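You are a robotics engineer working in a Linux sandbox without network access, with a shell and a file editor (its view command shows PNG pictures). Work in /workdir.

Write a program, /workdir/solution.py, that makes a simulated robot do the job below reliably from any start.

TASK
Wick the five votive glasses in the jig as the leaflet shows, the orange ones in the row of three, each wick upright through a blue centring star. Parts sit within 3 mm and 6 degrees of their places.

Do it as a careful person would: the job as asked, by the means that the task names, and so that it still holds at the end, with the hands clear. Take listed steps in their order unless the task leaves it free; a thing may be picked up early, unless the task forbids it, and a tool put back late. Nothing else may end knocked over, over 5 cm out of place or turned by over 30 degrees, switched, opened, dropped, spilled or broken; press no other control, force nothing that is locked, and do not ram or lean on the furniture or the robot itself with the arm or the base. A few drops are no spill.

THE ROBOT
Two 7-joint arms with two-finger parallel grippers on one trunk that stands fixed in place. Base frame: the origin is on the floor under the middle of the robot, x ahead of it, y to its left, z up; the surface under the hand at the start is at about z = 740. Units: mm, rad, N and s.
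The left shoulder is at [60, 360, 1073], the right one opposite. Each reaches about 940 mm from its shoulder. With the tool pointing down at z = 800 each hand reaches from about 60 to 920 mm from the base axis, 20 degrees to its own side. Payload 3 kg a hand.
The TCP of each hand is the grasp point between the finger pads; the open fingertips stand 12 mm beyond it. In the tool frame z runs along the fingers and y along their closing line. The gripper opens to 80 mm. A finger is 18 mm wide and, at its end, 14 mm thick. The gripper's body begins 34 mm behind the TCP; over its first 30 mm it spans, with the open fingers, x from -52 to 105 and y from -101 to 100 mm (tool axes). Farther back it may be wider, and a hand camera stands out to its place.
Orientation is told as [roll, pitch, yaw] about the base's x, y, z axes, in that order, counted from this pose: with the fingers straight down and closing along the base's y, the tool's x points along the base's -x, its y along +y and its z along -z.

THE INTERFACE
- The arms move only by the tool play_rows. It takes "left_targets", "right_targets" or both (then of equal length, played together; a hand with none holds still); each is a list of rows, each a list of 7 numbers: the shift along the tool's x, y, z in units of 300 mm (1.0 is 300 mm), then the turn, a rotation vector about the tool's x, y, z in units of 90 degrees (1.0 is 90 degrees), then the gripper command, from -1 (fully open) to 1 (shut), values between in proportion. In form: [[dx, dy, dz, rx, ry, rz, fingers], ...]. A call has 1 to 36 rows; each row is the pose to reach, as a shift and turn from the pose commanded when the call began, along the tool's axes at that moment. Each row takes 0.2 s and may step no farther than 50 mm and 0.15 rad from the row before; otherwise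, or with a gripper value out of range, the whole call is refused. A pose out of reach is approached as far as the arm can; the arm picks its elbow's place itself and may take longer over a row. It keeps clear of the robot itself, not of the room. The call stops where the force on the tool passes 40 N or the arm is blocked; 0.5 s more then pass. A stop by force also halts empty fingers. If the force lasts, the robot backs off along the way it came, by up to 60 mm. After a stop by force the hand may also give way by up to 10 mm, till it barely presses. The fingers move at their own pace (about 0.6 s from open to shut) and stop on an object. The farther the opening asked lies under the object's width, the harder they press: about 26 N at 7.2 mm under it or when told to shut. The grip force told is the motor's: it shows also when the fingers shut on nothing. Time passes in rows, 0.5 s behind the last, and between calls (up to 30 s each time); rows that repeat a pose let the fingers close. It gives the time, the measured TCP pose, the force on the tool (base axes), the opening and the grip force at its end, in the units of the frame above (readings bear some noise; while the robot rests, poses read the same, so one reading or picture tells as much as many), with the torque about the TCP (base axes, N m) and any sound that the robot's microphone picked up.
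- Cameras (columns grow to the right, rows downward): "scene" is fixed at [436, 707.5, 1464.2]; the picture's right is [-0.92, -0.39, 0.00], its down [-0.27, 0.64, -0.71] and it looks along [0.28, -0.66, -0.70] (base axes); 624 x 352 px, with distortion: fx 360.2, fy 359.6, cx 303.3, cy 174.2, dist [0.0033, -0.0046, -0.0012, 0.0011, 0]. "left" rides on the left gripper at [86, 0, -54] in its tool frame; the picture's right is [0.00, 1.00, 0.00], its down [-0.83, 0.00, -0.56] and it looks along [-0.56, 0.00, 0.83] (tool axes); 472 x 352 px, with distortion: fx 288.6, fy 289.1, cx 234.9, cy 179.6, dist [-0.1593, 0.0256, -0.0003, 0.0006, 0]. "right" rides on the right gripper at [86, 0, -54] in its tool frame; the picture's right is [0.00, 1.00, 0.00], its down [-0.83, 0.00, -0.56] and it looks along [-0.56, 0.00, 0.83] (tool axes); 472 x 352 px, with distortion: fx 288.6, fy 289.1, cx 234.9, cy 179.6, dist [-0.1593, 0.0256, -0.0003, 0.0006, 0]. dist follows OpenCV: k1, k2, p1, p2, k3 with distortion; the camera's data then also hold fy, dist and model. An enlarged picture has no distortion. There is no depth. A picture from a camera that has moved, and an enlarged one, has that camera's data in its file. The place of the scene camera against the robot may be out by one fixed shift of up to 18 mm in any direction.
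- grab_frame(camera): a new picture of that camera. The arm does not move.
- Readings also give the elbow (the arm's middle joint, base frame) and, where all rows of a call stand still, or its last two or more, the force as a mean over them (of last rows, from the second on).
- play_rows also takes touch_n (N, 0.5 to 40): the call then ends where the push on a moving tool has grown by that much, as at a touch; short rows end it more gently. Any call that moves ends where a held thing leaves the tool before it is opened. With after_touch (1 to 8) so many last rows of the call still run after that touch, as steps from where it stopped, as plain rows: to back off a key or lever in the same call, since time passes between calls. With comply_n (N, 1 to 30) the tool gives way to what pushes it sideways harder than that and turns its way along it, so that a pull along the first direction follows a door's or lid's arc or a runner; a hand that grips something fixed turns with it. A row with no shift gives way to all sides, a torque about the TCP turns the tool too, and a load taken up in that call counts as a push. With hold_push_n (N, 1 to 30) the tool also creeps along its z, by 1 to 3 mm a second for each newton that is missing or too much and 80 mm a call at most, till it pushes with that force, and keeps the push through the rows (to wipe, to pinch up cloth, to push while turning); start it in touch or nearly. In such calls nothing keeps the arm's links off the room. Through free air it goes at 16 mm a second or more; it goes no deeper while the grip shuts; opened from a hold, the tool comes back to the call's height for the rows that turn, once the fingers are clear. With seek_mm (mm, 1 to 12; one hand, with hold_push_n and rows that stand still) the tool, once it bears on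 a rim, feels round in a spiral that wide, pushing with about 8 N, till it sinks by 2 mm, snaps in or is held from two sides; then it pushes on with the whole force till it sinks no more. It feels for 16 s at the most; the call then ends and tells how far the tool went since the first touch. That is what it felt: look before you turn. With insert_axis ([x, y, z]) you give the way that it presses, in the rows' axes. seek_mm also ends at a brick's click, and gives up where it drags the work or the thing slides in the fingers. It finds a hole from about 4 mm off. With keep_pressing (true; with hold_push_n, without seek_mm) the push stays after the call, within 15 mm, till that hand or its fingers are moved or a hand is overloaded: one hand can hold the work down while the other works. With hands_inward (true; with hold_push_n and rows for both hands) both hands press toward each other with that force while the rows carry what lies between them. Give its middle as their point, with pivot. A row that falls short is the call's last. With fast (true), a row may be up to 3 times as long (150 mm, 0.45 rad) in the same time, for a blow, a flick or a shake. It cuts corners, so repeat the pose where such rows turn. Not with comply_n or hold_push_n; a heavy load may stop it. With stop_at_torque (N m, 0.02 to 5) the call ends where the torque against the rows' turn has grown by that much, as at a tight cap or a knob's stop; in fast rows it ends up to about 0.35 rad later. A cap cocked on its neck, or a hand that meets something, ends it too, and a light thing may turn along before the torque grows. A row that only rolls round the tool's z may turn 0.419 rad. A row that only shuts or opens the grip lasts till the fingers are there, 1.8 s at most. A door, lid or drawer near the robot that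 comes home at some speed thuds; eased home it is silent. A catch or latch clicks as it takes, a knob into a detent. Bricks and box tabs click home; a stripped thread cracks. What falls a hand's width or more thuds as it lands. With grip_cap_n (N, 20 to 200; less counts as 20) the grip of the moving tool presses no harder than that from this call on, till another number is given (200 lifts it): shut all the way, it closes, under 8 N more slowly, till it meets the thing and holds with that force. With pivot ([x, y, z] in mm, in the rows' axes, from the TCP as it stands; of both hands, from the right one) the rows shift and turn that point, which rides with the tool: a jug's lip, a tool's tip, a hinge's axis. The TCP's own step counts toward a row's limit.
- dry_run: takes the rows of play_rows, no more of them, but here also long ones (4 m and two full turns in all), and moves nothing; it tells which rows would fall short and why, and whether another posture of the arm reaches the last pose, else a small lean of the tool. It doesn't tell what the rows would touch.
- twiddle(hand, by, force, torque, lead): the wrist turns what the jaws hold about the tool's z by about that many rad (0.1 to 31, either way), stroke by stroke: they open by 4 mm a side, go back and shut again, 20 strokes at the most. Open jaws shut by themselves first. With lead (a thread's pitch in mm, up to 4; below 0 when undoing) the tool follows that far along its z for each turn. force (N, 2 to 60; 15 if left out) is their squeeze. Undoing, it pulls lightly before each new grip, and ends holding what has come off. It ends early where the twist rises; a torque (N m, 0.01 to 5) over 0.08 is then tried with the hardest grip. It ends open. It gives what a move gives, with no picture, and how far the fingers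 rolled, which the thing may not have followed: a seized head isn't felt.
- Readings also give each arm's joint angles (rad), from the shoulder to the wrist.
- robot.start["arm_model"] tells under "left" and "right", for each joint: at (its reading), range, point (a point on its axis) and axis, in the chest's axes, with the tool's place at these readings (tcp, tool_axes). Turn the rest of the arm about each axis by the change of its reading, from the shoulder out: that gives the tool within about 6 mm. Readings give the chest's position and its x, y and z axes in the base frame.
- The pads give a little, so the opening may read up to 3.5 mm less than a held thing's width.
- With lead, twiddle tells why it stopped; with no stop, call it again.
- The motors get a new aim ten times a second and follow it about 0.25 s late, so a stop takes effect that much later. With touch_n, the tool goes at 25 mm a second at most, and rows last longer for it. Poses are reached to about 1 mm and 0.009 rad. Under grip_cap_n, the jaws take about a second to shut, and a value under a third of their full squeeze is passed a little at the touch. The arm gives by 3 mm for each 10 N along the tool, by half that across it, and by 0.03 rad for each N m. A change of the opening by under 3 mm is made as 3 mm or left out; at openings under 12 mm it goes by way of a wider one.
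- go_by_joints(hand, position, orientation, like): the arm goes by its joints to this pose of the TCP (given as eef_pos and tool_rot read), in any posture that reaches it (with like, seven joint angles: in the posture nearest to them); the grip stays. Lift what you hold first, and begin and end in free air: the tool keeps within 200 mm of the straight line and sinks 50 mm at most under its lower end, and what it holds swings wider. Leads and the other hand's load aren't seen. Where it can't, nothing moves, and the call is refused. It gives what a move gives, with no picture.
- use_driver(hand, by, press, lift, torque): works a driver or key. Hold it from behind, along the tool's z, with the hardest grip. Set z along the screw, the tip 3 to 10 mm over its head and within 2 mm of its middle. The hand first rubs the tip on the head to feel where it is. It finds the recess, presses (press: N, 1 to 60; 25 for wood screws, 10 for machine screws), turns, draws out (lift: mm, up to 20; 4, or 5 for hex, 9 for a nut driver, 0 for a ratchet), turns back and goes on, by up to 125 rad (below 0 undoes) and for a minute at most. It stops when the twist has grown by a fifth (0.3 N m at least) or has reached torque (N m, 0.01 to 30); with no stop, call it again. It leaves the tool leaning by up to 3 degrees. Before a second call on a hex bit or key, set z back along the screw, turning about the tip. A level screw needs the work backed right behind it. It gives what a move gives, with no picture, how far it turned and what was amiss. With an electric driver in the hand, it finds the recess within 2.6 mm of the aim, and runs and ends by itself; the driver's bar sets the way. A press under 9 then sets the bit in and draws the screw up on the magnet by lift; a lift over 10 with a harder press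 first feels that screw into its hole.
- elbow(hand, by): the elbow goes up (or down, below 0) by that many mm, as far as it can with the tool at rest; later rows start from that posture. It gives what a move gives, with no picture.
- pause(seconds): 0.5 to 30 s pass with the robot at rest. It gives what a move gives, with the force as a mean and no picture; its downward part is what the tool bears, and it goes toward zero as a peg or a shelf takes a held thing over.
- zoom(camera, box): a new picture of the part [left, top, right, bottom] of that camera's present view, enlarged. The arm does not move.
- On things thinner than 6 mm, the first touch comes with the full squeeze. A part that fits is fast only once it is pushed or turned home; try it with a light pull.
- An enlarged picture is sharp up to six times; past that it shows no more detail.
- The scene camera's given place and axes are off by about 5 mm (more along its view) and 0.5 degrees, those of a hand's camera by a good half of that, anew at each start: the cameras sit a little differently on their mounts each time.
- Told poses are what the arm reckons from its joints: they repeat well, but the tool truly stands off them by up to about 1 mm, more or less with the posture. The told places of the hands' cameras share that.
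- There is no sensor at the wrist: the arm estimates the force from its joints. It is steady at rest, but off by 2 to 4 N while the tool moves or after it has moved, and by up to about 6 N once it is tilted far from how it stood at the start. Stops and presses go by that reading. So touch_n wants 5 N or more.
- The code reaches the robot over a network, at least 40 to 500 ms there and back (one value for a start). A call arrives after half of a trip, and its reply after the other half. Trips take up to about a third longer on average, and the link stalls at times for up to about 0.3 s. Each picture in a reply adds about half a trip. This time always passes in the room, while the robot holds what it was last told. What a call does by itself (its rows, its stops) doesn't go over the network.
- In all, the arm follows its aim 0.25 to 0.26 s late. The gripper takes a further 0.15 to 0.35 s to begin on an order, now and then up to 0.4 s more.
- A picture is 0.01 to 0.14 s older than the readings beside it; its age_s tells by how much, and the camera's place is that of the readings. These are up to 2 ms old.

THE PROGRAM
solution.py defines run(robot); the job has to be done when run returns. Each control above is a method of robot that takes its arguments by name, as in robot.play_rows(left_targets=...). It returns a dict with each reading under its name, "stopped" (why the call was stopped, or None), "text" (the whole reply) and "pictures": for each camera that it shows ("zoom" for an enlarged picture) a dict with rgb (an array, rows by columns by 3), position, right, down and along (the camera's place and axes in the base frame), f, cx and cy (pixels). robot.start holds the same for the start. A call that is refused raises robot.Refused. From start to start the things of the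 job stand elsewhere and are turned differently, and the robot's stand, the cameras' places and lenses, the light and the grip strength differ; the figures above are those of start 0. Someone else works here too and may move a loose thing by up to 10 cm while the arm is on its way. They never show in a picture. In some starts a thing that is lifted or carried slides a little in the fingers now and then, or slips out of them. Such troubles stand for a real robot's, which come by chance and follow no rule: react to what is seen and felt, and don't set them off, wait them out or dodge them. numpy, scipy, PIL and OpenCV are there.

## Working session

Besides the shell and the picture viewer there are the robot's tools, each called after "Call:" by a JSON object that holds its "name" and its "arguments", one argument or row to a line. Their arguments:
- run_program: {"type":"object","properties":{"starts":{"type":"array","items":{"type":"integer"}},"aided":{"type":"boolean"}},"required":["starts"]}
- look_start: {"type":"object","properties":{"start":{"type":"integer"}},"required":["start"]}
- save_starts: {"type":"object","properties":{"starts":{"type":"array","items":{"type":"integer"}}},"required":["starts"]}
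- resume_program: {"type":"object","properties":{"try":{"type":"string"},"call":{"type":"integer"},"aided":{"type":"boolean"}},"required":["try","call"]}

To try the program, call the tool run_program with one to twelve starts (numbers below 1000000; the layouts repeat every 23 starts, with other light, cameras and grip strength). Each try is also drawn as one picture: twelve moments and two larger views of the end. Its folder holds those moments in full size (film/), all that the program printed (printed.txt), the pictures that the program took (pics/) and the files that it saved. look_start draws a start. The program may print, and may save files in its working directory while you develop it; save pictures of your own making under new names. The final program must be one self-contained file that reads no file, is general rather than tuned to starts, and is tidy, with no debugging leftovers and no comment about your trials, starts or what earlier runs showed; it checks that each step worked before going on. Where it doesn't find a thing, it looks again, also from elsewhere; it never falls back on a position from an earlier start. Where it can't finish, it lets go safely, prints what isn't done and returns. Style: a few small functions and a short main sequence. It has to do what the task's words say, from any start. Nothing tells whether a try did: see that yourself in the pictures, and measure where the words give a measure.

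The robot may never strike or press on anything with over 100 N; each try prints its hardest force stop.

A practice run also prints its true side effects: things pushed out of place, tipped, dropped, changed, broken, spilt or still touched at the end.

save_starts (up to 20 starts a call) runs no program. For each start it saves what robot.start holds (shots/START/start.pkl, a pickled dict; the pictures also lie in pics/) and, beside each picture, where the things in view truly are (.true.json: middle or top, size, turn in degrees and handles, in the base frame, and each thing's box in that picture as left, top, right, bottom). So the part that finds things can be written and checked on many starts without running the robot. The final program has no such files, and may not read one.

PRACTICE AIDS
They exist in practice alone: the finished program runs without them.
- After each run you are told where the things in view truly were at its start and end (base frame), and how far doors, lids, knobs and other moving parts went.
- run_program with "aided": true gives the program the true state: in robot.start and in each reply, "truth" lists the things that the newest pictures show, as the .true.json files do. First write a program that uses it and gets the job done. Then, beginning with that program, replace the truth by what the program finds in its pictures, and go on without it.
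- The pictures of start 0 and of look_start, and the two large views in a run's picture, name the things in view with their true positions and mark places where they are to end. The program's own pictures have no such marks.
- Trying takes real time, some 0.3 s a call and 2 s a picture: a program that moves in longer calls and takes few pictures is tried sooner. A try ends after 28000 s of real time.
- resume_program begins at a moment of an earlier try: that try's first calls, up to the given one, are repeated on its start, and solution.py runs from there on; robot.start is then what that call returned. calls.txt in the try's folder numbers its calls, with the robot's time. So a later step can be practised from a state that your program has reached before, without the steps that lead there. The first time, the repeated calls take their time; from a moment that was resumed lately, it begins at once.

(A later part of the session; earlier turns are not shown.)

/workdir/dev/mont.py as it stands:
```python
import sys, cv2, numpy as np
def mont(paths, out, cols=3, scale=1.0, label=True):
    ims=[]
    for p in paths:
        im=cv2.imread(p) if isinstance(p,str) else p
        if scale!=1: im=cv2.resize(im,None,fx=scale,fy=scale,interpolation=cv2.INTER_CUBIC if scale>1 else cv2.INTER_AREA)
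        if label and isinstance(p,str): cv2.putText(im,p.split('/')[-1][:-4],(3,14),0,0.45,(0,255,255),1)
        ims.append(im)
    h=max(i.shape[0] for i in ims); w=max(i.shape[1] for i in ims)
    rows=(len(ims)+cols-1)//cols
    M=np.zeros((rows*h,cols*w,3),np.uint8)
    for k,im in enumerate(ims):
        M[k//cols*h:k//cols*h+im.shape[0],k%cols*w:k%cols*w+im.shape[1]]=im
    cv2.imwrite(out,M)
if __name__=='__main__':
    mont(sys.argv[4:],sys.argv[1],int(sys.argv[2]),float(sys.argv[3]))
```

```bash
cd /workdir; cat src/d_*.py src/e_*.py src/f_*.py
```

```text
# ---------------------------------------------------------------- finding things

CELL = 3.0
XS, YS = np.arange(280, 1100, CELL), np.arange(-640, 800, CELL)
GROUND = np.stack(np.meshgrid(XS, YS, [0.0], indexing="ij"), axis=-1)[:, :, 0]


def toned(view, kind):
    """1 where the picture has the thing's colour, 0 elsewhere, NaN behind the fingers."""
    layer = view.layers[kind.colour]
    return ((layer > kind.tone[0]) & (layer < kind.tone[1])) + 0 * layer


def find_slabs(views, kind, count):
    """Poses of the jig or the boards, by sliding their shape over a plan view."""
    tone, _ = agreed(np.array([sample(toned(v, kind), v.project(GROUND + UP * (TABLE + kind.height))) for v in views]))
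    tone = np.nan_to_num(2 * tone - 1)
    offsets = block(*[np.arange(-67, 68) * CELL] * 2, [0]).reshape(135, 135, 3)
    yaws, scores = np.radians(np.arange(0, 180, 3)), []
    for yaw in yaws:
        beyond = np.max((np.abs(offsets @ yawed(yaw)) - kind.pieces[0].max(axis=0))[..., :2], axis=-1)
        scores.append(cv2.filter2D(tone, -1, np.float32((beyond < 0) - 2.0 * ((beyond >= 0) & (beyond < 16)))))
    scores, slabs = np.array(scores), []
    for _ in range(count):
        k, i, j = np.unravel_index(np.argmax(scores), scores.shape)
        slabs.append(Pose(GROUND[i, j] + TABLE * UP, yawed(yaws[k])))
        scores[:, norm(GROUND - GROUND[i, j]) < 240] = -np.inf
    return slabs


def peaks(points, scores, least, apart):
    """The best points, strongest first, no two of them closer than apart in plan."""
    keep = scores > least
    points, found = points[keep][np.argsort(-scores[keep])], []
    while len(points):
        found.append(points[0])
        points = points[norm((points - points[0])[:, :2]) > apart]
    return found


def find_blobs(views, kind, points):
    """Those of the points that lie deep inside the thing's colour in the views."""
    covers = []
    for view in views:
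        tone, scale = toned(view, kind), view.scale(view.camera.p * [1, 1, 0] + BOARD * UP)
        cover = cv2.GaussianBlur(np.nan_to_num(tone), (0, 0), min(0.3 * kind.width * scale, 20)) + 0 * tone
        covers.append(sample(cover, view.project(points)))
    cover, seen = agreed(np.array(covers), 0.3)
    score = (cover + np.nansum(covers, axis=0) / np.maximum(seen, 1)) / 2
    return peaks(points, score * (seen > 1), 0.3, 44)


def find_stems(views, points):
    """Those of the points over which a thin upright line shows in the views."""
    strengths = []
    for view in views:
        below = view.camera.p * [1, 1, 0] + BOARD * UP
        pixels = np.moveaxis(np.indices(view.raw.shape[:2])[::-1], 0, -1).astype(float)
        normals = unit(pixels - view.project(below[None])) @ QUARTER_TURN
        lines = np.minimum(ridge(view.layers["all"], 1.3 * view.scale(below) + 1.5, pale=True)(pixels, normals), 0.09)
        strengths.append(np.mean([sample(lines, view.project(points + z * UP)) for z in range(20, 70, 6)], axis=0))
    strength, seen = agreed(np.array(strengths))
    return peaks(points, strength * (seen > 1), 0.018, 25)


def guesses(kind, middle):
    """Poses to start a fit from, for a glass or star seen round this point."""
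    if kind is WICK:
        axes = [np.eye(3)]
    elif kind is STAR:
        rolls, spins = grid([0, np.pi], np.radians(np.arange(0, 120, 20)))
        axes = yawed(spins) @ turn(np.outer(rolls, [1, 0, 0]))
    else:
        tilts, headings = grid(np.radians([35, 80]), np.radians(np.arange(0, 360, 45)))
        axes = np.r_[[np.eye(3)], yawed(headings) @ turn(np.outer(tilts, [1, 0, 0]))]
    return [Pose(middle - R[:, 2] * kind.height * 0.5, R) for R in axes]


def recognise(views, kind, starts, freedom=ANYHOW):
    """The best fit from several starting poses, with a glass turned so that its mouth is where it shows."""
    fits = [fit(views, kind, start, (10, 6, 3, 1.5), freedom) for start in starts]
    pose, quality = fit(views, kind, max(fits, key=lambda f: f[1])[0], (2, 1, 1), freedom)
    if kind in GLASSES:
        turned = fit(views, kind, pose.nudged([0, 0, 60, np.pi, 0, 0]), (1,), freedom)[0]
        pose = max(pose, turned, key=lambda p: mouth_evidence(views, p))
    return pose, quality


def find_at(views, kind, place):
    """The part that stands at its place in the jig, or askew close to it; None if there is none."""
    freedom, least, least_askew = {WICK: (2, 0.5, 0.73), STAR: (6, 0.6, 0.6)}.get(kind, (3, 0.4, 0.5))
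    pose, quality = fit(views, kind, place, (5, 3, 1.5, 1, 1), ANYHOW[:freedom])
    if quality > least:
        return Part(kind, pose, views[0].hand)
    ways = circle(1, 0, 12)
    starts = [place.shifted(11 * way) for way in ways[::2]] if kind is WICK else guesses(kind, place.p + (kind.height / 2 + 8) * UP)[:6]
    starts += [Pose(place.p + 4 * UP - 0.12 * kind.height * way, turn(0.006 * kind.height * np.cross(UP, way)) @ place.R) for way in ways]
    pose, quality = recognise(views, kind, starts)
    return Part(kind, pose, views[0].hand) if quality > least_askew else None


# ---------------------------------------------------------------- one arm

SHUT = 0.0
REST = {"left": (440.0, 530.0, 1100.0), "right": (620.0, -320.0, 1110.0)}


class Hand:
    """One arm with its gripper and camera."""

    def __init__(self, robot, side):
        self.robot, self.side, self.lens = robot, side, robot.start["pictures"][side]
        model = robot.start["arm_model"][side]
        self.shoulder = np.add(robot.start["chest position"], model["point"][0])
        self.roll_sense = np.sign(np.dot(model["axis"][6], model["tool_axes"][2]))
        self.roll_range = model["range"][6]
        self.note(robot.start)
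        lens_axes = Rotation.from_matrix(np.c_[self.lens["right"], self.lens["down"], self.lens["along"]])
        self.told_mount = self.mount = self.pose.inverse() @ Pose(np.array(self.lens["position"]), lens_axes.as_matrix())
        self.opening = 80.0     # as last ordered
        self.grey = 0.0         # the camera's colour cast
        self.wall = -525.0      # the y of the wall on the right, at its nearest
        self.jig = None         # where this hand sees the jig
        self.load = None        # the part that it holds, posed in the tool's frame

    def note(self, reply):
        axes = Rotation.from_euler("xyz", reply[self.side + "_tool_rot"]).as_matrix() @ POINTING_DOWN
        self.pose, self.width = Pose(np.array(reply[self.side + "_eef_pos"], float), axes), reply[self.side + "_width"]
        self.joints = list(reply[self.side + "_joint angles"])

    def posture(self, poses):
        """With the elbow up: the span from shoulder to wrist, the least y of the elbow, and the wrist's twist, bend and roll."""
        upper, fore, z = 326.6, 392.7, poses.axis
        flange = poses.p - 207 * z - self.shoulder
        forearm = flange
        for _ in range(7):
            outward = unit(forearm - dot(forearm, z)[..., None] * z)
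            wrist = flange - 88 * outward
            span, level = norm(wrist), unit(wrist * [1, 1, 0])
            dip = np.arccos(np.clip((span ** 2 + fore ** 2 - upper ** 2) / (2 * span * fore), -1, 1))
            slope = (np.arcsin(wrist[..., 2] / span) - dip - 0.212)[..., None]
            forearm = np.cos(slope) * level + np.sin(slope) * UP
        twist = np.arccos(np.clip(dot(np.cross(outward, z), np.cross(UP, level)), -1, 1))
        roll = self.roll_sense * np.arctan2(dot(poses.R[..., 1], outward), -dot(poses.R[..., 0], outward))
        ahead = dot(wrist, level) - fore * np.cos(slope[..., 0] + 0.212)
        elbow = self.shoulder[1] + np.minimum(ahead * level[..., 1], ahead - 82.5)
        return span, elbow, twist, np.arccos(np.clip(dot(forearm, z), -1, 1)), wrap(roll - np.mean(self.roll_range))

    def strain(self, poses):
        """How awkward the poses are for the arm; infinite where they are out of reach."""
        span, elbow, twist, bend, roll = self.posture(poses)
        spare_roll = np.ptp(self.roll_range) / 2 - np.abs(roll)
        apart = REST["left"][1] - poses.p[..., 1] if self.side == "right" else poses.p[..., 1] - REST["right"][1]
        wrist = poses.p[..., 1] - 250 * np.maximum(poses.axis[..., 1] - 0.2, 0)
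        spares = np.array([(apart - 230) / 30, (np.minimum(wrist, elbow) - self.wall - 133) / 30, (705 - span) / 70, (span - 280) / 60,
                           (2.2 - twist) / 1.2, (bend - 0.25) / 0.3, (2.8 - bend) / 0.4, (spare_roll - 0.25) / 0.7])
        return np.where(spares.min(axis=0) > 0, 2 * np.sum(np.maximum(1 - spares, 0) ** 2, axis=0) + 0.03 * roll ** 2, np.inf)

    def path(self, start, goal, shares):
        """Poses on the way to the goal, rolling round the side on which the wrist has room."""
        rolls = [self.posture(blend(start, goal, np.linspace(0, 1, 25), way))[-1] for way in (False, True)]
        return blend(start, goal, shares, np.abs(np.diff(rolls[0])).max() > max(np.pi, np.abs(np.diff(rolls[1])).max()))

    def play(self, path, **options):
        """Move through the poses, and tell why the arm stopped short, if it did."""
        local = self.pose.inverse() @ path
        rows = np.c_[local.p / 300, Rotation.from_matrix(local.R).as_rotvec() / (np.pi / 2),
                     np.full(len(local.p), 1 - self.opening / 40)]
        reply = self.robot.play_rows(**{self.side + "_targets": rows.tolist()}, **options)
        self.note(reply)
        return reply["stopped"]

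    def glide(self, goal, step=40.0, **options):
        """Move in a straight line, starting and ending gently. Gives None, or why the arm stopped short."""
        turns = self.path(self.pose, goal, np.linspace(0, 1, 25)).R
        angle = 24 * Rotation.from_matrix(np.swapaxes(turns[:-1], 1, 2) @ turns[1:]).magnitude().max()
        count = int(max(norm(goal.p - self.pose.p) / step, angle / 0.12)) + 3
        pace = np.minimum(np.minimum(np.arange(count) + 1, count - np.arange(count)), 2.5)
        path = self.path(self.pose, goal, np.cumsum(pace) / pace.sum())
        for rows in np.array_split(np.arange(count), count // (36 if options else 13) + 1):
            stopped = self.play(path[rows], **options)
            if stopped:
                return stopped
            if abs(self.joints[2]) > 0.3 and not options:
                self.square_elbow()

    def square_elbow(self):
        """The elbow wanders sideways as the hand rolls, and a wall is near: bring it back over the arm."""
        like = [self.joints[0] + self.joints[2], self.joints[1], 0.0, *self.joints[3:]]
        angles = Rotation.from_matrix(self.pose.R @ POINTING_DOWN).as_euler("xyz")
        with contextlib.suppress(self.robot.Refused):
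            self.note(self.robot.go_by_joints(hand=self.side, position=self.pose.p.tolist(), orientation=angles.tolist(), like=like))

    def move(self, goal, step=40.0, **options):
        """Glide to the goal and make sure of having arrived."""
        stopped = self.glide(goal, step, **options)
        if not stopped and norm(goal.p - self.pose.p) > 2.5:
            stopped = self.glide(goal, step, **options)
        if stopped or norm(goal.p - self.pose.p) > 5:
            raise Trouble(f"the {self.side} hand stopped short: {stopped or 'out of reach'}")

    def wiggle(self, radius):
        """Press down and go round a small circle, so that the held thing finds its way into a hole."""
        shifts = np.r_[circle(radius, 0, 10), np.zeros((3, 3))]
        self.play(self.pose[None][[0] * len(shifts)].shifted(shifts), hold_push_n=12, insert_axis=(-UP @ self.pose.R).tolist())

    def grip(self, opening):
        self.opening = opening
        self.play(self.pose[None][[0] * 3])

    def picture(self, point=None, radius=None):
        """The camera's whole view, or an enlarged one of what lies within radius of a point."""
        size = np.array(self.lens["rgb"].shape[1::-1])
        half = centre = size / 2
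        if point is not None:
            x, y, depth = (self.pose @ self.told_mount).inverse().carry(point[None])[0]
            ray = np.array([x, y]) / depth
            bent = ray * np.polyval([self.lens["dist"][1], self.lens["dist"][0], 1], ray @ ray)
            half = half * np.clip(radius * self.lens["f"] / depth / half[1], 1 / 6, 1)
            centre = np.clip(bent * self.lens["f"] + [self.lens["cx"], self.lens["cy"]], half, size - half)
        box = np.round(np.r_[centre - half, centre + half]).astype(int).tolist()
        return View(self, self.robot.zoom(camera=self.side, box=box)["pictures"]["zoom"])


# ---------------------------------------------------------------- planning

APPROACH = 45.0
SPINS = np.radians(np.arange(0, 360, 15))
HAND_BODY = np.r_[block([-25, -8, 8, 25], np.linspace(-100, 100, 13), [-34]),
                  block([-32, 32], np.linspace(-100, 100, 9), [-65, -100]),
                  block([-52], [-35, -12, 12, 35], [-40, -60, -80]),
                  block([50, 72, 91], [-14, 0, 14], [-45]), block([109], [-14, 0, 14], [-69]),
                  np.concatenate([circle(50, z, 10) for z in (-130, -180, -230, -280)])]
FINGER_POINTS = np.r_[block([-9, 0, 9], [0, 7, 14], [12]), block([-10, 10], [0, 18], [-5]), block([-12, 12], [25], [-23])]


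def cells(points):
    return (points[..., :2] - [XS[0], YS[0]]) / CELL


def stamp(heights, points):
    """Raise the height map under a convex thing to the thing's top."""
    cover = np.zeros(heights.shape, np.uint8)
    cv2.fillConvexPoly(cover, cv2.convexHull(np.round(cells(points)[:, ::-1]).astype(np.int32)), 1)
    heights[cover > 0] = np.maximum(heights[cover > 0], points[:, 2].max())


class Relief:
    """A height map of everything that a hand has to keep clear of."""

    def __init__(self, ground, parts=()):
        heights = ground.copy()
        for part in parts:
            for piece in [cylinder(6, 0, 82), WICK.pieces[0]] if part.kind is WICK else part.kind.pieces:
                stamp(heights, part.pose.carry(piece))
        self.widened = {margin: cv2.dilate(heights, cv2.getStructuringElement(cv2.MORPH_ELLIPSE, (2 * margin + 1,) * 2))
                        for margin in (0, 1, 3, 7)}

    def height(self, points, margin=0):
        """The height under the points, with everything widened by so many cells."""
        index = np.clip(np.round(cells(points)).astype(int), 0, [len(XS) - 1, len(YS) - 1])
        return self.widened[margin][index[..., 0], index[..., 1]]

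    def clearance(self, points, margin):
        return np.min(points[..., 2] - self.height(points, margin), axis=-1)

    def crowding(self, tools, opening):
        """The cost of having the hand at these poses; infinite where it would touch something."""
        points = tools.carry(hand_points(opening))
        tight, loose = self.clearance(points, 1), self.clearance(points, 3)
        return np.where(tight > 1, 0.3 * np.clip(6 - loose, 0, 8), np.inf)


def hand_points(opening):
    finger = FINGER_POINTS + [0, opening / 2, 0]
    return np.r_[HAND_BODY, finger, finger * [1, -1, 1]]


def effort(hand, tools, relief, opening):
    """The cost of working at these tool poses: reach, lean and nearness to other things."""
    cost = hand.strain(tools) + ((180 - tools.tilt) / 25) ** 2 + (tools.R[..., 2, 1] / 0.25) ** 2
    possible = np.isfinite(cost)
    cost[possible] += relief.crowding(tools[possible], opening)
    return cost


def backed_off(tools, distance):
    return tools.shifted(-distance * tools.axis)


def grasps(kind):
    """Tool poses in a part's frame, by style (rows) and by spin about the part's axis (columns)."""
    steepest = {STAR: 30, WICK: 90}.get(kind, 140)
    pitch, height, back = grid(np.radians(np.arange(-steepest, steepest + 1, 10)), kind.grips, [0, 3])
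    styles = backed_off(Pose(np.outer(height, UP), hand_axes(0 * pitch, pitch)), back[:, None])
    behind = -styles.inverse().carry(np.concatenate(kind.pieces))[..., 2].min(axis=1)
    styles, back = styles[behind < 31], back[behind < 31]
    return Pose(np.zeros((len(SPINS), 3)), yawed(SPINS)) @ styles[:, None], 0.2 * back


def best_grasp(hand, part, goals, goal_costs, relief):
    """The cheapest grasp with which the hand can take the part and put it at one of the goals, and its cost."""
    options, extra = grasps(part.kind)
    tools = part.pose @ options
    costs = effort(hand, tools, relief, part.kind.opening) + extra[:, None]
    costs += 0.3 * effort(hand, backed_off(tools, APPROACH), relief, part.kind.opening)
    if part.kind is not STAR:
        costs[costs > costs.min(axis=1, keepdims=True)] = np.inf
    best = (np.inf, None)
    for index in zip(*np.unravel_index(np.argsort(costs, axis=None), costs.shape)):
        if costs[index] >= best[0]:
            break
        cost = costs[index] + np.min(effort(hand, goals @ options[index], relief, part.kind.width + 12) + goal_costs)
        best = min(best, (cost, options[index]), key=lambda b: b[0])
    return best


def viewpoints(hand, point, distance, count, relief):
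    """Tool poses from which the camera sees the point from well-separated directions."""
    yaw, pitch, aside = grid(SPINS, [-0.3, -0.1, 0.1, 0.3, 0.5], [0, 0.3])
    axes = hand_axes(yaw, pitch)
    lens = hand.mount.p + (hand.mount.axis + aside[:, None] * hand.mount.R[:, 1]) * distance
    tools = Pose(point - (axes @ lens[..., None])[..., 0], axes)
    sight = unit((tools @ hand.mount).p - point)
    hidden = relief.clearance(point + sight[:, None] * np.arange(60, distance, 10)[:, None], 3) < 8
    costs = hand.strain(tools) + 3 * hidden + 3 * aside + 2 * pitch ** 2 + 10 * (sight[:, 2] - 0.85) ** 2
    costs[relief.clearance(tools.carry(hand_points(80)), 7) < 20] = np.inf
    roll, chosen = hand.posture(tools)[-1], []
    for _ in range(count):
        near = sum(np.maximum(0.7 - norm(sight - sight[k]), 0) ** 2 for k in chosen)
        far = np.abs(roll - (roll[chosen[-1]] if chosen else hand.posture(hand.pose)[-1]))
        chosen.append(np.argmin(costs + 25 * near + 0.15 * far))
    if not np.isfinite(costs[chosen]).all():
        raise Trouble(f"the {hand.side} hand cannot look there")
    return [tools[k] for k in sorted(chosen, key=lambda k: abs(roll[k] - roll[chosen[0]]))]
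```

```bash
cd /workdir; cat src/g_*.py src/h_*.py
```

```text
# ---------------------------------------------------------------- knowing the table

SURVEY = {"left": [(620, 50, 1120, -0.35), (560, 250, 1120, -0.35), (690, 250, 1100, -0.35), (690, 480, 1100, -0.35),
                   (560, 500, 1120, -0.35)],
          "right": [(560, -250, 1100, -0.35), (690, -250, 1080, -0.35), (720, -300, 990, 0.1), (720, -130, 990, 0.1),
                    (620, -30, 1100, -0.35)]}
CONVINCING = 0.5


class Bench:
    """The two hands, and what they know of the table: its relief, the loose parts and what stands in each pocket."""

    def __init__(self, robot):
        self.left, self.right = self.hands = [Hand(robot, side) for side in ("left", "right")]
        self.ground = np.full(GROUND.shape[:2], TABLE + 150)
        self.far_edge = None
        self.unsure = True      # whether the table has to be looked over again
        self.loose = []
        self.stacks = [[None] * 3 for _ in POCKETS]

    def other(self, hand):
        return self.right if hand is self.left else self.left

    def relief(self, without=None):
        return Relief(self.ground, [part for part in sum(self.stacks, self.loose) if part and part is not without])

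    def forget(self, part):
        self.loose = [other for other in self.loose if other is not part]
        self.stacks = [[None if other is part else other for other in stack] for stack in self.stacks]

    def cruise(self, hand, goal):
        """The height at which the hand and its load pass over everything on the way to the goal."""
        way = hand.path(hand.pose, goal, np.linspace(0, 1, 60))
        points = way.carry(hand_points(hand.opening))
        if hand.load:
            load = (way @ hand.load.pose).carry(np.concatenate(hand.load.kind.pieces))
            points = np.concatenate([points, load - hand.load.kind.sag * UP], axis=1)
        lack = 12 - self.relief().clearance(points, 7)
        return np.max(way.p[:, 2] + lack, where=lack > 0, initial=TABLE)

    def rise(self, hand):
        """Go straight up until the hand is clear."""
        hand.move(hand.pose.shifted(max(self.cruise(hand, hand.pose) - hand.pose.p[2], 1) * UP))

    def travel(self, hand, goal):
        """Up, across and down to the goal."""
        cruise = self.cruise(hand, goal)
        for pose in (hand.pose, goal):
            if cruise > pose.p[2]:
                hand.move(pose.shifted((cruise - pose.p[2]) * UP))
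        hand.move(goal)

    def park(self, hand):
        if norm(hand.pose.p - REST[hand.side]) > 10:
            self.travel(hand, Pose(np.array(REST[hand.side]), hand_axes(0.0)))

    def visit(self, hand, poses):
        """Take the open hand to each of the poses in turn, with the other one out of the way."""
        self.park(self.other(hand))
        hand.opening = 80
        for pose in poses:
            self.travel(hand, pose)
            yield

    def look(self, hand, point, radius, count, distance=230):
        """Enlarged views of a place from several sides."""
        poses = viewpoints(hand, point, distance, count, self.relief())
        return [hand.picture(point, radius) for _ in self.visit(hand, poses)]

    def survey(self):
        """Look over the whole table with both hands, and find the jig, the boards and all loose parts."""
        views = []
        for hand in self.hands:
            poses = [Pose(np.array(place[:3], float), hand_axes(0.0, place[3])) for place in SURVEY[hand.side]]
            own = [hand.picture() for _ in self.visit(hand, poses)]
            hand.grey = table_colour(own)
            views += own
        jig = find_slabs(views, JIG, 1)[0]
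        for hand in self.hands[::-1]:
            own = [view for view in views if view.hand is hand]
            if not hand.jig or fit(own, JIG, hand.jig, (2,), NOT_AT_ALL)[1] < 0.55:
                self.calibrate(hand, jig, own)
        boards = [fit(views, TRAY, board, (10, 5, 2), ON_THE_LEVEL)[0] for board in find_slabs(views, TRAY, 2)]
        self.map_ground(sorted(boards, key=lambda board: board.p[1]))
        self.loose = [part for kind in (*GLASSES, WICK, STAR) for part in self.find_loose(views, kind)]

    def calibrate(self, hand, jig, views):
        """Fit the jig's place and the camera's mount together, from views all round the jig."""
        views, found = views + self.look(hand, jig.p + 30 * UP, 175, 4, 330), []
        for half_turn in (0, np.pi):
            hand.mount = hand.told_mount
            pose, _ = fit(views, JIG, jig.nudged(np.r_[np.zeros(5), half_turn]), (12, 6), ON_THE_LEVEL)
            found.append((*fit(views, JIG, pose, (8, 5, 3, 2, 1.5, 1.5), ON_THE_LEVEL, calibrate=True), hand.mount))
        pose, quality, mount = max(found, key=lambda entry: entry[1])
        hand.jig, hand.mount = (pose, mount) if quality > CONVINCING else (None, hand.told_mount)
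        if not hand.jig:
            raise Trouble("the jig was not recognised")

    def map_ground(self, boards):
        """The table with the jig and the boards, the leaflet and the tub behind them, and the cloth and the wall on their right."""
        self.far_edge, self.right.wall = boards[0].p[0] + 140, boards[0].p[1] - 350
        behind, y = GROUND[..., 0] - self.far_edge, GROUND[..., 1]
        self.ground = TABLE + np.max([np.maximum(behind - 8, 0) / 0.56, 115 * ((behind > 12) & (y > boards[1].p[1] - 70)),
                                      50 * ((abs(behind + 130) < 95) & (y < boards[0].p[1] - 126))], axis=0)
        for kind, pose in ((TRAY, boards[0]), (TRAY, boards[1]), (JIG, self.left.jig)):
            stamp(self.ground, pose.carry(kind.pieces[0]))

    def find_loose(self, views, kind):
        """The parts of a kind that the views show, other than those known to be in a pocket; the clearest first."""
        xs, ys = np.arange(340, self.far_edge + 10, 4), np.arange(self.right.wall + 100, 720, 4)
        if kind is WICK:
            spots = find_stems([view for view in views if view.hand is self.right], block(xs, ys, [752]))
            spots = [spot + (Relief(self.ground).height(spot) - 752 + 40) * UP for spot in spots[:12]]
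        else:
            spots = find_blobs(views, kind, block(xs, ys, TABLE + kind.height / 2 + np.arange(-4, 35, 7)))
        fits = [recognise(showing(views, spot), kind, guesses(kind, spot)) for spot in spots]
        known, found = [part for part in sum(self.stacks, []) if part and part.kind is kind], []
        for pose, quality in sorted(fits, key=lambda entry: -entry[1]):
            part = Part(kind, pose)
            if quality > 0.42 * (kind is WICK) and all(norm((other.middle - part.middle)[:2]) > 1.4 * kind.radius + 5 for other in known + found):
                found.append(part)
        return found[:(POCKET_COLOURS.count(kind) or len(POCKETS)) - len(known)]

    def locate(self, hand, part):
        """Measure a loose part's pose from close by."""
        kind, around = part.kind, np.arange(-24, 25, 3)
        views = self.look(hand, part.middle, 45 if kind is STAR else 62, 3)
        if kind is WICK:
            spots = [spot + 41 * UP for spot in find_stems(views, part.pose.p + block(around, around, [0]))]
        else:
            spots = find_blobs(views, kind, part.middle + block(around, around, [-8, 0, 8]))
        pose, quality = recognise(views, kind, [part.pose] + sum((guesses(kind, spot) for spot in spots[:1]), []))
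        if quality < CONVINCING:
            raise Trouble(f"the {kind.name} is not where it was seen")
        part.pose, part.seen_by = pose, hand

    def inspect(self, hand, slot, count):
        """See what stands in a pocket, up to the given layer. Gives the place of each layer."""
        pocket = hand.jig.carry(POCKETS)[slot] * [1, 1, 0]
        views = self.look(hand, pocket + UP * (775, 805, 810)[count - 1], 66, 2)
        jig, quality = fit(views, JIG, hand.jig, (8, 4, 2, 1), ON_THE_LEVEL[:2])
        if quality > CONVINCING and norm(jig.p - hand.jig.p) > 4:
            self.left.jig = self.right.jig = None
            raise Trouble("the jig has moved")
        axis, places = jig.carry(POCKETS)[slot] * [1, 1, 0], []
        for layer, kind in enumerate((POCKET_COLOURS[slot], WICK, STAR)[:count]):
            places.append(Pose(axis + kind.seat * UP, jig.R))
            self.stacks[slot][layer] = part = find_at(views, kind, places[-1])
            if part:
                self.loose = [other for other in self.loose if other.kind is not kind or norm((other.middle - part.middle)[:2]) > 20]
                axis = part.pose.p * [1, 1, 0] if layer == 0 else axis
        return places


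def table_colour(views):
    """The colour cast of a camera, from the bare grey strip of table in front of the boards."""
    strip = block(np.arange(370, 440, 10), np.arange(-400, 600, 10), [TABLE])
    colours = np.concatenate([sample(view.raw, view.project(strip)) for view in views])
    return np.nanmedian(colours - colours[:, 1:2], axis=0)


def showing(views, point):
    return [view for view in views if np.isfinite(sample(view.raw, view.project(point[None]))).all()] or views


# ---------------------------------------------------------------- handling parts

TOUCH = 9.0


def spun(pose, kind):
    """All the poses in which a part counts as standing at this one."""
    spins = THIRDS if kind is STAR else SPINS
    return pose @ Pose(np.zeros((len(spins), 3)), yawed(spins))


def free_spots(relief, count):
    """Clear places on the front of the table, which both hands reach."""
    spots = block(np.arange(460, 560, 20), np.arange(-60, 260, 20), [TABLE])
    room = ndimage.distance_transform_edt(relief.widened[0] <= TABLE) * CELL
    room = room[tuple(np.round(cells(spots)).astype(int).T)]
    scores = np.minimum(room, 130) - 0.1 * norm(spots - [520, 40, TABLE])
    return np.array(peaks(spots, np.where(room > 50, scores, 0), 0, 70)[:count])


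def standing(relief):
    """Poses in which a part can be stood aside."""
    spots = free_spots(relief, 6)
    return Pose(np.repeat(spots, len(SPINS), axis=0), np.tile(yawed(SPINS), (len(spots), 1, 1)))


def lying(relief):
    """Poses in which a glass can be laid aside, with its mouth to the left or right, where it is easy to take."""
    spots = free_spots(relief, 2)
    spot, heading, spin = grid(np.arange(len(spots)), np.radians([-30, 0, 30, 150, 180, 210]), SPINS)
    axes = yawed(heading) @ turn([np.pi / 2, 0, 0]) @ yawed(spin)
    return Pose(spots[spot] + 25 * UP - 30 * axes[..., 2], axes)


def plan(bench, part, placer, place):
    """The best next move for a part: to its place, or else aside, upright if that can be done.
    Gives the hand, the grasp and the poses at which the part may be put down; None if no hand can take it."""
    relief, hands = bench.relief(without=part), (placer, bench.other(placer))
    choices = [(placer, spun(place, part.kind))] if place and part.pose.tilt < 35 else []
    choices += [(hand, standing(relief)) for hand in hands]
    choices += [(hand, lying(relief)) for hand in hands if part.kind in GLASSES]
    for hand, goals in choices:
        cost, grasp = best_grasp(hand, part, goals, 0, relief)
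        if np.isfinite(cost):
            return hand, grasp, goals


def check_load(hand):
    """Measure how the held part sits between the fingers."""
    part, tool = hand.load, hand.pose
    if hand.width < part.kind.width / 3:
        raise Trouble(f"the {part.kind.name} has slipped out")
    pose = tool @ part.pose
    view = hand.picture(pose.p + pose.axis * part.kind.height / 2, 75)
    pose, quality = fit([view], part.kind, pose, (8, 4, 2, 1, 1), np.c_[view.camera.R.T[:2], np.zeros((2, 3))])
    part.pose = tool.inverse() @ pose


def pick(bench, hand, part, grasp):
    kind, tool = part.kind, part.pose @ grasp
    hand.opening = kind.opening
    bench.travel(hand, backed_off(tool, APPROACH))
    if fit([hand.picture(part.middle, 62)], kind, part.pose, (3, 1.5), ANYHOW[:2])[1] < 0.3:
        raise Trouble(f"the {kind.name} has been moved")
    hand.move(tool, touch_n=TOUCH)
    hand.grip(SHUT)
    if not max(kind.width - 5.5, 0.7) < hand.width < kind.width + 2.5:
        raise Trouble(f"the fingers missed the {kind.name}")
    bench.forget(part)
    hand.load = Part(kind, grasp.inverse())
    check_load(hand)


def put(bench, hand, goals):
    """Carry the held part to the handiest of the goals, lower it until it bears, and let go."""
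    part, relief = hand.load, bench.relief()
    opening = part.kind.width + 12
    goal = goals[np.argmin(effort(hand, goals @ part.pose.inverse(), relief, opening))]
    tool = goal @ part.pose.inverse()
    hover = 12 + part.kind.sag - relief.clearance(goal.carry(np.concatenate(part.kind.pieces)), 1)
    bench.travel(hand, tool.shifted(hover * UP))
    check_load(hand)
    hand.glide(tool.shifted(-UP), 4, touch_n=TOUCH)
    into_pocket = part.kind in GLASSES and goal.p[2] > TABLE + 10 and goal.tilt < 5
    for radius in (1, 2, 3):
        if into_pocket and hand.pose.p[2] > tool.p[2] + 3:
            hand.wiggle(radius)
    if hand.pose.p[2] > tool.p[2] + part.kind.sag + 2:
        raise Trouble(f"the {part.kind.name} did not go down all the way")
    hand.grip(opening)
    hand.load, part.pose = None, goal
    bench.loose.append(part)
    bench.rise(hand)


def shift(bench, part, placer, place=None):
    """Move a part one step: to its place if that can be done at once, else aside. False if no hand can take it."""
    move = plan(bench, part, placer, place)
    for _ in bench.hands:
        if move and move[0] is not part.seen_by:
            bench.locate(move[0], part)
            move = plan(bench, part, placer, place)
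    if move:
        hand, grasp, goals = move
        pick(bench, hand, part, grasp)
        put(bench, hand, goals)
    return bool(move)


def fetch(bench, parts, placer, place):
    """Move one of the parts toward the place, or else clear away something that lies next to the first of them."""
    near = [other for other in bench.loose if other not in parts and norm(other.middle - parts[0].middle) < 150]
    near.sort(key=lambda other: norm(other.middle - parts[0].middle))
    if not (any(shift(bench, part, placer, place) for part in parts) or any(shift(bench, part, placer) for part in near)):
        raise Trouble(f"no hand can take the {parts[0].kind.name}")


def recover(bench):
    """After a mishap: set down what is still held, open the hands, and find everything again."""
    for hand in bench.hands:
        if hand.load:
            with contextlib.suppress(Trouble):
                put(bench, hand, standing(bench.relief()))
            hand.load = None
        if hand.opening == SHUT:
            hand.grip(hand.width + 14)
        bench.rise(hand)
    bench.survey()
    bench.unsure = False


# ---------------------------------------------------------------- the job

def placer_for(bench, kind, slot):
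    """The hand that serves a pocket: the one on the part's side of the table, unless the pocket is too far for it."""
    hand = bench.left if kind in GLASSES else bench.right
    point = hand.jig.carry(POCKETS)[slot] * [1, 1, 0] + (kind.seat + kind.grips[0]) * UP
    axes = hand_axes(*grid(SPINS, np.radians([-20, -10, 0, 10, 20])))
    return hand if hand.strain(Pose(point + 0 * axes[..., 0], axes)).min() < 1.5 else bench.other(hand)


def seated(part, place):
    if part is None:
        return False
    offset, spin = part.pose.p - place.p, np.arctan2(*(place.R.T @ part.pose.R)[1::-1, 0])
    glass = part.kind in GLASSES
    aligned = part.kind is not STAR or abs(np.degrees(wrap(spin, THIRDS[1]))) < 4.5
    return aligned and norm(offset[:2]) < 2 + 1.5 * glass and abs(offset[2]) < 2.5 + 2 * glass and part.pose.tilt < 4


def advance(bench, slot, count):
    """Inspect a pocket and make one move toward having its first layers right. True if they already are."""
    kinds = (POCKET_COLOURS[slot], WICK, STAR)
    hand = placer_for(bench, kinds[count - 1], slot)
    places = bench.inspect(hand, slot, count)
    stack = bench.stacks[slot]
    layer = next((layer for layer in range(count) if not seated(stack[layer], places[layer])), None)
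    if layer is None:
        return True
    kind, place = kinds[layer], places[layer]
    in_the_way = [part for part in stack[layer:] + bench.loose if part and norm((part.middle - place.p)[:2]) < 40]
    parts = sorted(in_the_way, key=lambda part: part.middle[2])[-1:]
    parts = parts or sorted((part for part in bench.loose if part.kind is kind), key=lambda part: part.pose.tilt + 0.1 * part.pose.p[0])
    if not parts:
        raise Trouble(f"no {kind.name} was found")
    fetch(bench, parts, hand, place if parts[0].kind is kind and len(in_the_way) < 2 else None)
    return False


def stand_up(bench):
    """Make one move toward having all glasses stand, before the jig fills and hems them in. True if no more can be done."""
    return not any(shift(bench, part, bench.left) for part in bench.loose if part.kind in GLASSES and part.pose.tilt > 35)


def persist(bench, step, *arguments):
    """Repeat a step until it reports success, recovering from mishaps."""
    for _ in range(10):
        try:
            if bench.unsure:
                recover(bench)
            if step(bench, *arguments):
                return True
        except (Trouble, bench.left.robot.Refused) as trouble:
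            print(trouble)
            bench.unsure = True
    return False


def run(robot):
    bench = Bench(robot)
    persist(bench, stand_up)
    for layers in (1, 2, 3):
        for slot in range(len(POCKETS)):
            persist(bench, advance, slot, layers)
    for hand in bench.hands:
        bench.park(hand)
```

```bash
cd /workdir; cat dev/lib.py dev/ed.py dev/sm dev/lg dev/holds.py; ls runs; ls runs/017_start0; ls shots | head -30
```

```text
import pickle, sys, glob, time, types
sys.path.insert(0,'/workdir/dev')
exec(compile(''.join(open(f).read() for f in sorted(glob.glob('/workdir/src/*.py'))),'all','exec'))
from mont import mont
np.set_printoptions(precision=2, suppress=True, linewidth=190)
LENS=Pose(np.array([86.0, 0, -54]), Rotation.from_matrix([[0, -0.8267, -0.5627], [1, 0, 0], [0, -0.5627, 0.8267]]).as_matrix())
STARTS=(0,1,3,4,6,7,9,12,15,18)
def old(s,mounts=True):
    import shape0
    D=pickle.load(open(f'/workdir/data/{s}.pkl','rb')); M=pickle.load(open('/workdir/data/mounts2.pk','rb'))
    H={}
    for side in ('left','right'):
        g=shape0.gains([v for v in D['views'] if v['side']==side and v['tag']=='survey'])
        H[side]=types.SimpleNamespace(side=side,width=80,grey=-np.log(g).astype(np.float32),mount=LENS.nudged(M[s,side][0]) if mounts else LENS,jig=Pose(M[s,side][1].p,M[s,side][1].R))
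    V=[]
    for v in D['views']:
        h=H[v['side']]; h.pose=Pose(v['p'],v['R']); w=View(h,v['pic']); w.tag=v['tag']; w.point=v['point']; w.rgb=v['pic']['rgb']; V.append(w)
    return H,V,D['truth']
def draw(view,kind,pose,im=None):
    im=cv2.cvtColor(view.rgb,cv2.COLOR_RGB2BGR) if im is None else im
    for P,n,g in features(view,kind,pose):
        for u in view.project(pose.carry(P)): cv2.circle(im,tuple(int(round(x*16)) for x in u),8,(0,255,255),-1,shift=4)
    return im
KINDS={k.name:k for k in (JIG,TRAY,ORANGE,GREEN,WICK,STAR)}
class Run:
    def __init__(s,name):
        s.D=D=pickle.load(open(f'/workdir/runs/{name}/data.pkl','rb')); s.H={}
        for side,h in D['hands'].items():
            s.H[side]=types.SimpleNamespace(side=side,grey=h['grey'],mount=Pose(h['mp'],h['mR']),told_mount=Pose(h['tp'],h['tR']),jig=h['jig'] and Pose(*h['jig']))
        s.ev=D['ev']
    def view(s,i):
        v=s.D['views'][i]; h=s.H[v['side']]; h.pose=Pose(v['p'],v['R']); h.width=v['width']
        rgb=cv2.imdecode(v['png'],1); w=View(h,dict(rgb=rgb,f=v['f'],cx=v['cx'],cy=v['cy'])); w.rgb=rgb; w.truth=v['truth']; w.id=i; return w
    def event(s,n):
        e=s.ev[n]; return [s.view(i) for i in e['views']],KINDS[e['kind']],Pose(e['p0'],e['R0']),Pose(e['p'],e['R']),e['q']
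def layer_im(v,name,lo,hi):
    return cv2.cvtColor((np.clip((np.nan_to_num(v.layers[name])-lo)/(hi-lo),0,1)*255).astype(np.uint8),cv2.COLOR_GRAY2BGR)
def sheet(ims,cols,path='/tmp/a.png',scale=1):
    ims=[cv2.resize(i,None,fx=scale,fy=scale,interpolation=cv2.INTER_AREA) if scale!=1 else i for i in ims]
    h=max(i.shape[0] for i in ims); w=max(i.shape[1] for i in ims); rows=-(-len(ims)//cols)
    o=np.zeros((rows*h,cols*w,3),np.uint8)
    for k,i in enumerate(ims): o[k//cols*h:k//cols*h+i.shape[0],k%cols*w:k%cols*w+i.shape[1]]=i
    cv2.imwrite(path,o)
def near(truth,name,p):
    c=[t for t in truth or [] if name in t['name']]
    return min(c,key=lambda t:norm(np.array(t['centre'])-p)) if c else None
def sub(f,a,b,n=1):
    f='/workdir/'+f; s=open(f).read(); assert s.count(a)>=1,(f,a); assert n==0 or s.count(a)==n,(f,a,s.count(a)); open(f,'w').write(s.replace(a,b))
def between(f,a,b,new):
    f='/workdir/'+f; s=open(f).read(); i=s.index(a); j=s.index(b,i) if b else len(s); open(f,'w').write(s[:i]+new+s[j:])
#!/bin/sh
# summary of a run
grep -h 'TROUBLE in \(pick\|put\)\|PRINT\|CRASH\|END\|STOP\|text:\|PICK\|Error' /workdir/runs/$1/log.txt | sed -e 's/ q \[[^]]*\]//' -e 's/  */ /g' -e 's/\[ /[/g' -e 's/\. / /g' -e 's/\.\]/]/g' -e 's/ax\[[^]]*\] //g' | cut -c1-${2:-200}
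#!/bin/sh
# lg run [from-pattern]
cut -c1-250 /workdir/runs/$1/log.txt | sed -e 's/ q \[[^]]*\]//' -e 's/  */ /g' -e 's/\[ /[/g' -e 's/\. / /g' -e 's/\.\]/]/g' | sed -n "/${2:-ADVANCE}/,\$p"
import sys,re,numpy as np
for r in sys.argv[1:]:
    n=0
    for l in open(f'/workdir/runs/{r}/log.txt'):
        if 'HOLD' in l and 'prior err' in l:
            n+=1
            m=re.search(r'prior err \[([^\]]*)\] tilt ([\d.]+)/(\d+)( spin (\S+))?',l); e=np.array(m[1].split(),float)
            if np.linalg.norm(e)>3.2 or abs(float(m[2])-float(m[3]))>2.5 or (m[5] and abs(float(m[5]))>2.5): print(r,re.sub(' +',' ',l.strip()))
    print(r,n,'holds')
002_start0
003_start0
004_start0
005_start0
005_start13
005_start3
005_start6
006_start0
006_start4
007_start1
007_start12
007_start15
007_start18
007_start3
007_start6
007_start7
007_start9
008_start1
009_start1
010_start1
011_start1
011_start3
012_start1
013_start1
013_start3
014_start1
014_start3
014_start4
014_start6
015_start1
015_start3
015_start4
015_start6
016_start1
016_start3
016_start7
016_start9
017_start0
017_start10
017_start11
017_start12
017_start2
017_start5
017_start7
017_start8
calls.txt
data.pkl
film
film.png
log.txt
pics
printed.txt
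solution.py
0
1
10
11
12
13
14
15
16
17
18
19
2
3
4
5
6
7
8
9
```

View /workdir/start0/pics/000_scene.png

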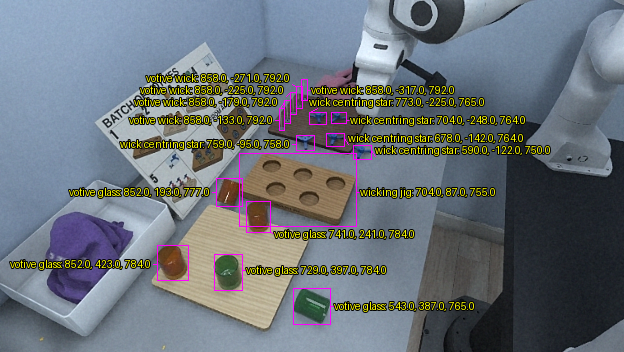

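```bash
cd /workdir; dev/sm 017_start0 170 | head -70; cat dev/t23.py; cat dev/t22.py
```

```text
[72 121s] PICK left green glass [573 385.8 765.2] yaw-92.7 tool [543 387.2 765.3] yaw176.9 theta 100
[97 160s] PICK left green glass [463.9 -90.1 765.3] yaw-0.1 tool [463.8 -48.1 765.8] yaw-94.9 theta 40
[134 223s] PICK left orange glass [740.9 240.7 754 ] yaw-170.8 tool [741 240.7 796 ] yaw129.3 theta 10
[167 276s] PICK left orange glass [851.5 423.2 753.8] yaw79.2 tool [851.7 422.9 795.8] yaw-175.9 theta 10
[192 317s] PRINT no hand can take the orange glass
[236 390s] PRINT no hand can take the orange glass
[271 446s] PRINT no hand can take the orange glass
[315 522s] PICK left orange glass [850 217.7 759.5] yaw7.6 tool [850.7 184.4 786.8] yaw-84.6 theta 70
[333 556s]  play l 13 [459.4, 157.6, 784.2] [-0 70 -106] w 49.4 F [3.0, 0.3, 1.8] {'touch_n': 9.0} STOP stopped in row 13 (left hand): the force on the tool changed by as
[351 582s] PICK left orange glass [459.7 161.1 740.1] yaw60.8 tool [459.8 161.2 782.1] yaw150.7 theta 10
[362 600s]  play l 16 [610.6, 48.6, 807.9] [0 10 -89] w 49.4 F [0.5, 0.9, -0.1] {'touch_n': 9.0} STOP stopped in row 15 (left hand): the force on the tool changed by as m
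[387 640s] PICK left green glass [459.5 -60.2 740.6] yaw-58.3 tool [459.5 -60.2 782.6] yaw91.7 theta 0
[420 690s] PICK left green glass [728.9 397.5 754.5] yaw123.4 tool [728.9 397.6 796.5] yaw138.4 theta 0
[452 742s] PICK right wick [858 -224.9 751.7] yaw-0.7 tool [858.2 -225.7 825.7] yaw179.2 theta 10
[484 793s] PICK left wick [459.7 241.5 740.4] yaw89.3 tool [459.2 240.8 814.4] yaw14.4 theta 10
[520 856s] PICK right wick [858.2 -270.7 752.1] yaw16.1 tool [857.7 -271.7 826.1] yaw-179.0 theta 10
[552 906s] PICK right wick [857.4 -179.4 751.8] yaw-0.6 tool [857.8 -179.8 825.8] yaw179.3 theta 20
[594 976s] PICK right wick [858.2 -133.1 751.6] yaw-0.6 tool [857.8 -134.2 825.6] yaw-165.9 theta 20
[626 1025s] PRINT the wick is not where it was seen
[668 1093s] PICK right wick [857.8 -317.5 751.9] yaw0.0 tool [857.9 -317.9 825.9] yaw180.0 theta 10
[702 1152s] PICK left wick [458.8 241 740.3] yaw39.7 tool [458.3 240.1 814.3] yaw159.8 theta 10
[729 1195s] PRINT no wick was found
[763 1250s] PRINT no wick was found
[763 1250s] CRASH Traceback (most recent call last):
 if _NREC[0] > _MAXREC: raise RuntimeError('too many recoveries')
RuntimeError: too many recoveries
[763 1250s] PRINT CRASH any recoveries')
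RuntimeError: too many recoveries
[763 1250s] END cpu 91 min elbow -382.8
from lib import *
import collections
d=collections.defaultdict(list)
for run in sorted(glob.glob('/workdir/runs/01[67]_*')):
    D=pickle.load(open(run+'/data.pkl','rb'))
    for e in D['ev']:
        if e['fn']!='recognise' or len(e['views'])==2 and D['views'][e['views'][0]]['f']>400: continue
        close=D['views'][e['views'][0]]['f']>400
        k=KINDS[e['kind']]; mid=e['p']+e['R'][:,2]*k.height/2
        T=[t for i in e['views'] for t in D['views'][i]['truth'] or [] if {'wick':'votive wick'}.get(k.name,k.name.split()[-1]) in t['name']]
        t=min(T,key=lambda t:norm(t['centre']-mid)) if T else None
        dist=norm(t['centre']-mid) if t else 999
        injig=t and (abs(t['centre'][2]-{'wick':803,'star':820}.get(k.name,786))<1.5)
        c='false' if dist>25 else 'jig' if injig else 'true' if dist<8 else 'off'
        d[close,k.name,c].append(e['q'])
        if c=='off' or (c=='true' and e['q']<(0.6 if close else 0.4)): print(run[-11:],close,k.name,c,mid.round(),t['centre'],t['tilt'],round(e['q'],2))
for k,v in sorted(d.items()): print(k,len(v),np.percentile(v,[0,5,50,95,100]))
from lib import *
import lib,re
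f0=lib.fit; r0=lib.recognise
for run in sys.argv[1:]:
  r=Run(run)
  for n,e in enumerate(r.ev):
    if e['fn']=='recognise' and len(e['views'])==2 and e['p0'][1]>-200:
      V,k,p0,p,q=r.event(n); out=[]
      if k in GLASSES: p0=Pose(p0.p*[1,1,0]+756.5*UP,p0.R)
      def spy(*a): o=f0(*a); out.append(o); return o
      def spy2(*a): o=r0(*a); out.append(o); return o
      lib.fit=spy; lib.recognise=spy2; part=find_at(V,k,p0)
      t=near(V[-1].truth,{'wick':'votive wick'}.get(k.name,k.name.split()[-1]),p0.p+UP*k.height/2)
      there=t and norm(np.array(t['centre'])-p0.p-UP*k.height/2)<25
      print(run,n,k.name,'THERE' if there else 'none ',f'{out[0][1]:.2f} {out[-1][1]:.2f}',(out[-1][0].p-p0.p).round(1),f'{out[-1][0].tilt:.1f}',t['tilt'] if there else '', 'WRONG' if bool(part)!=bool(there) else '')
```

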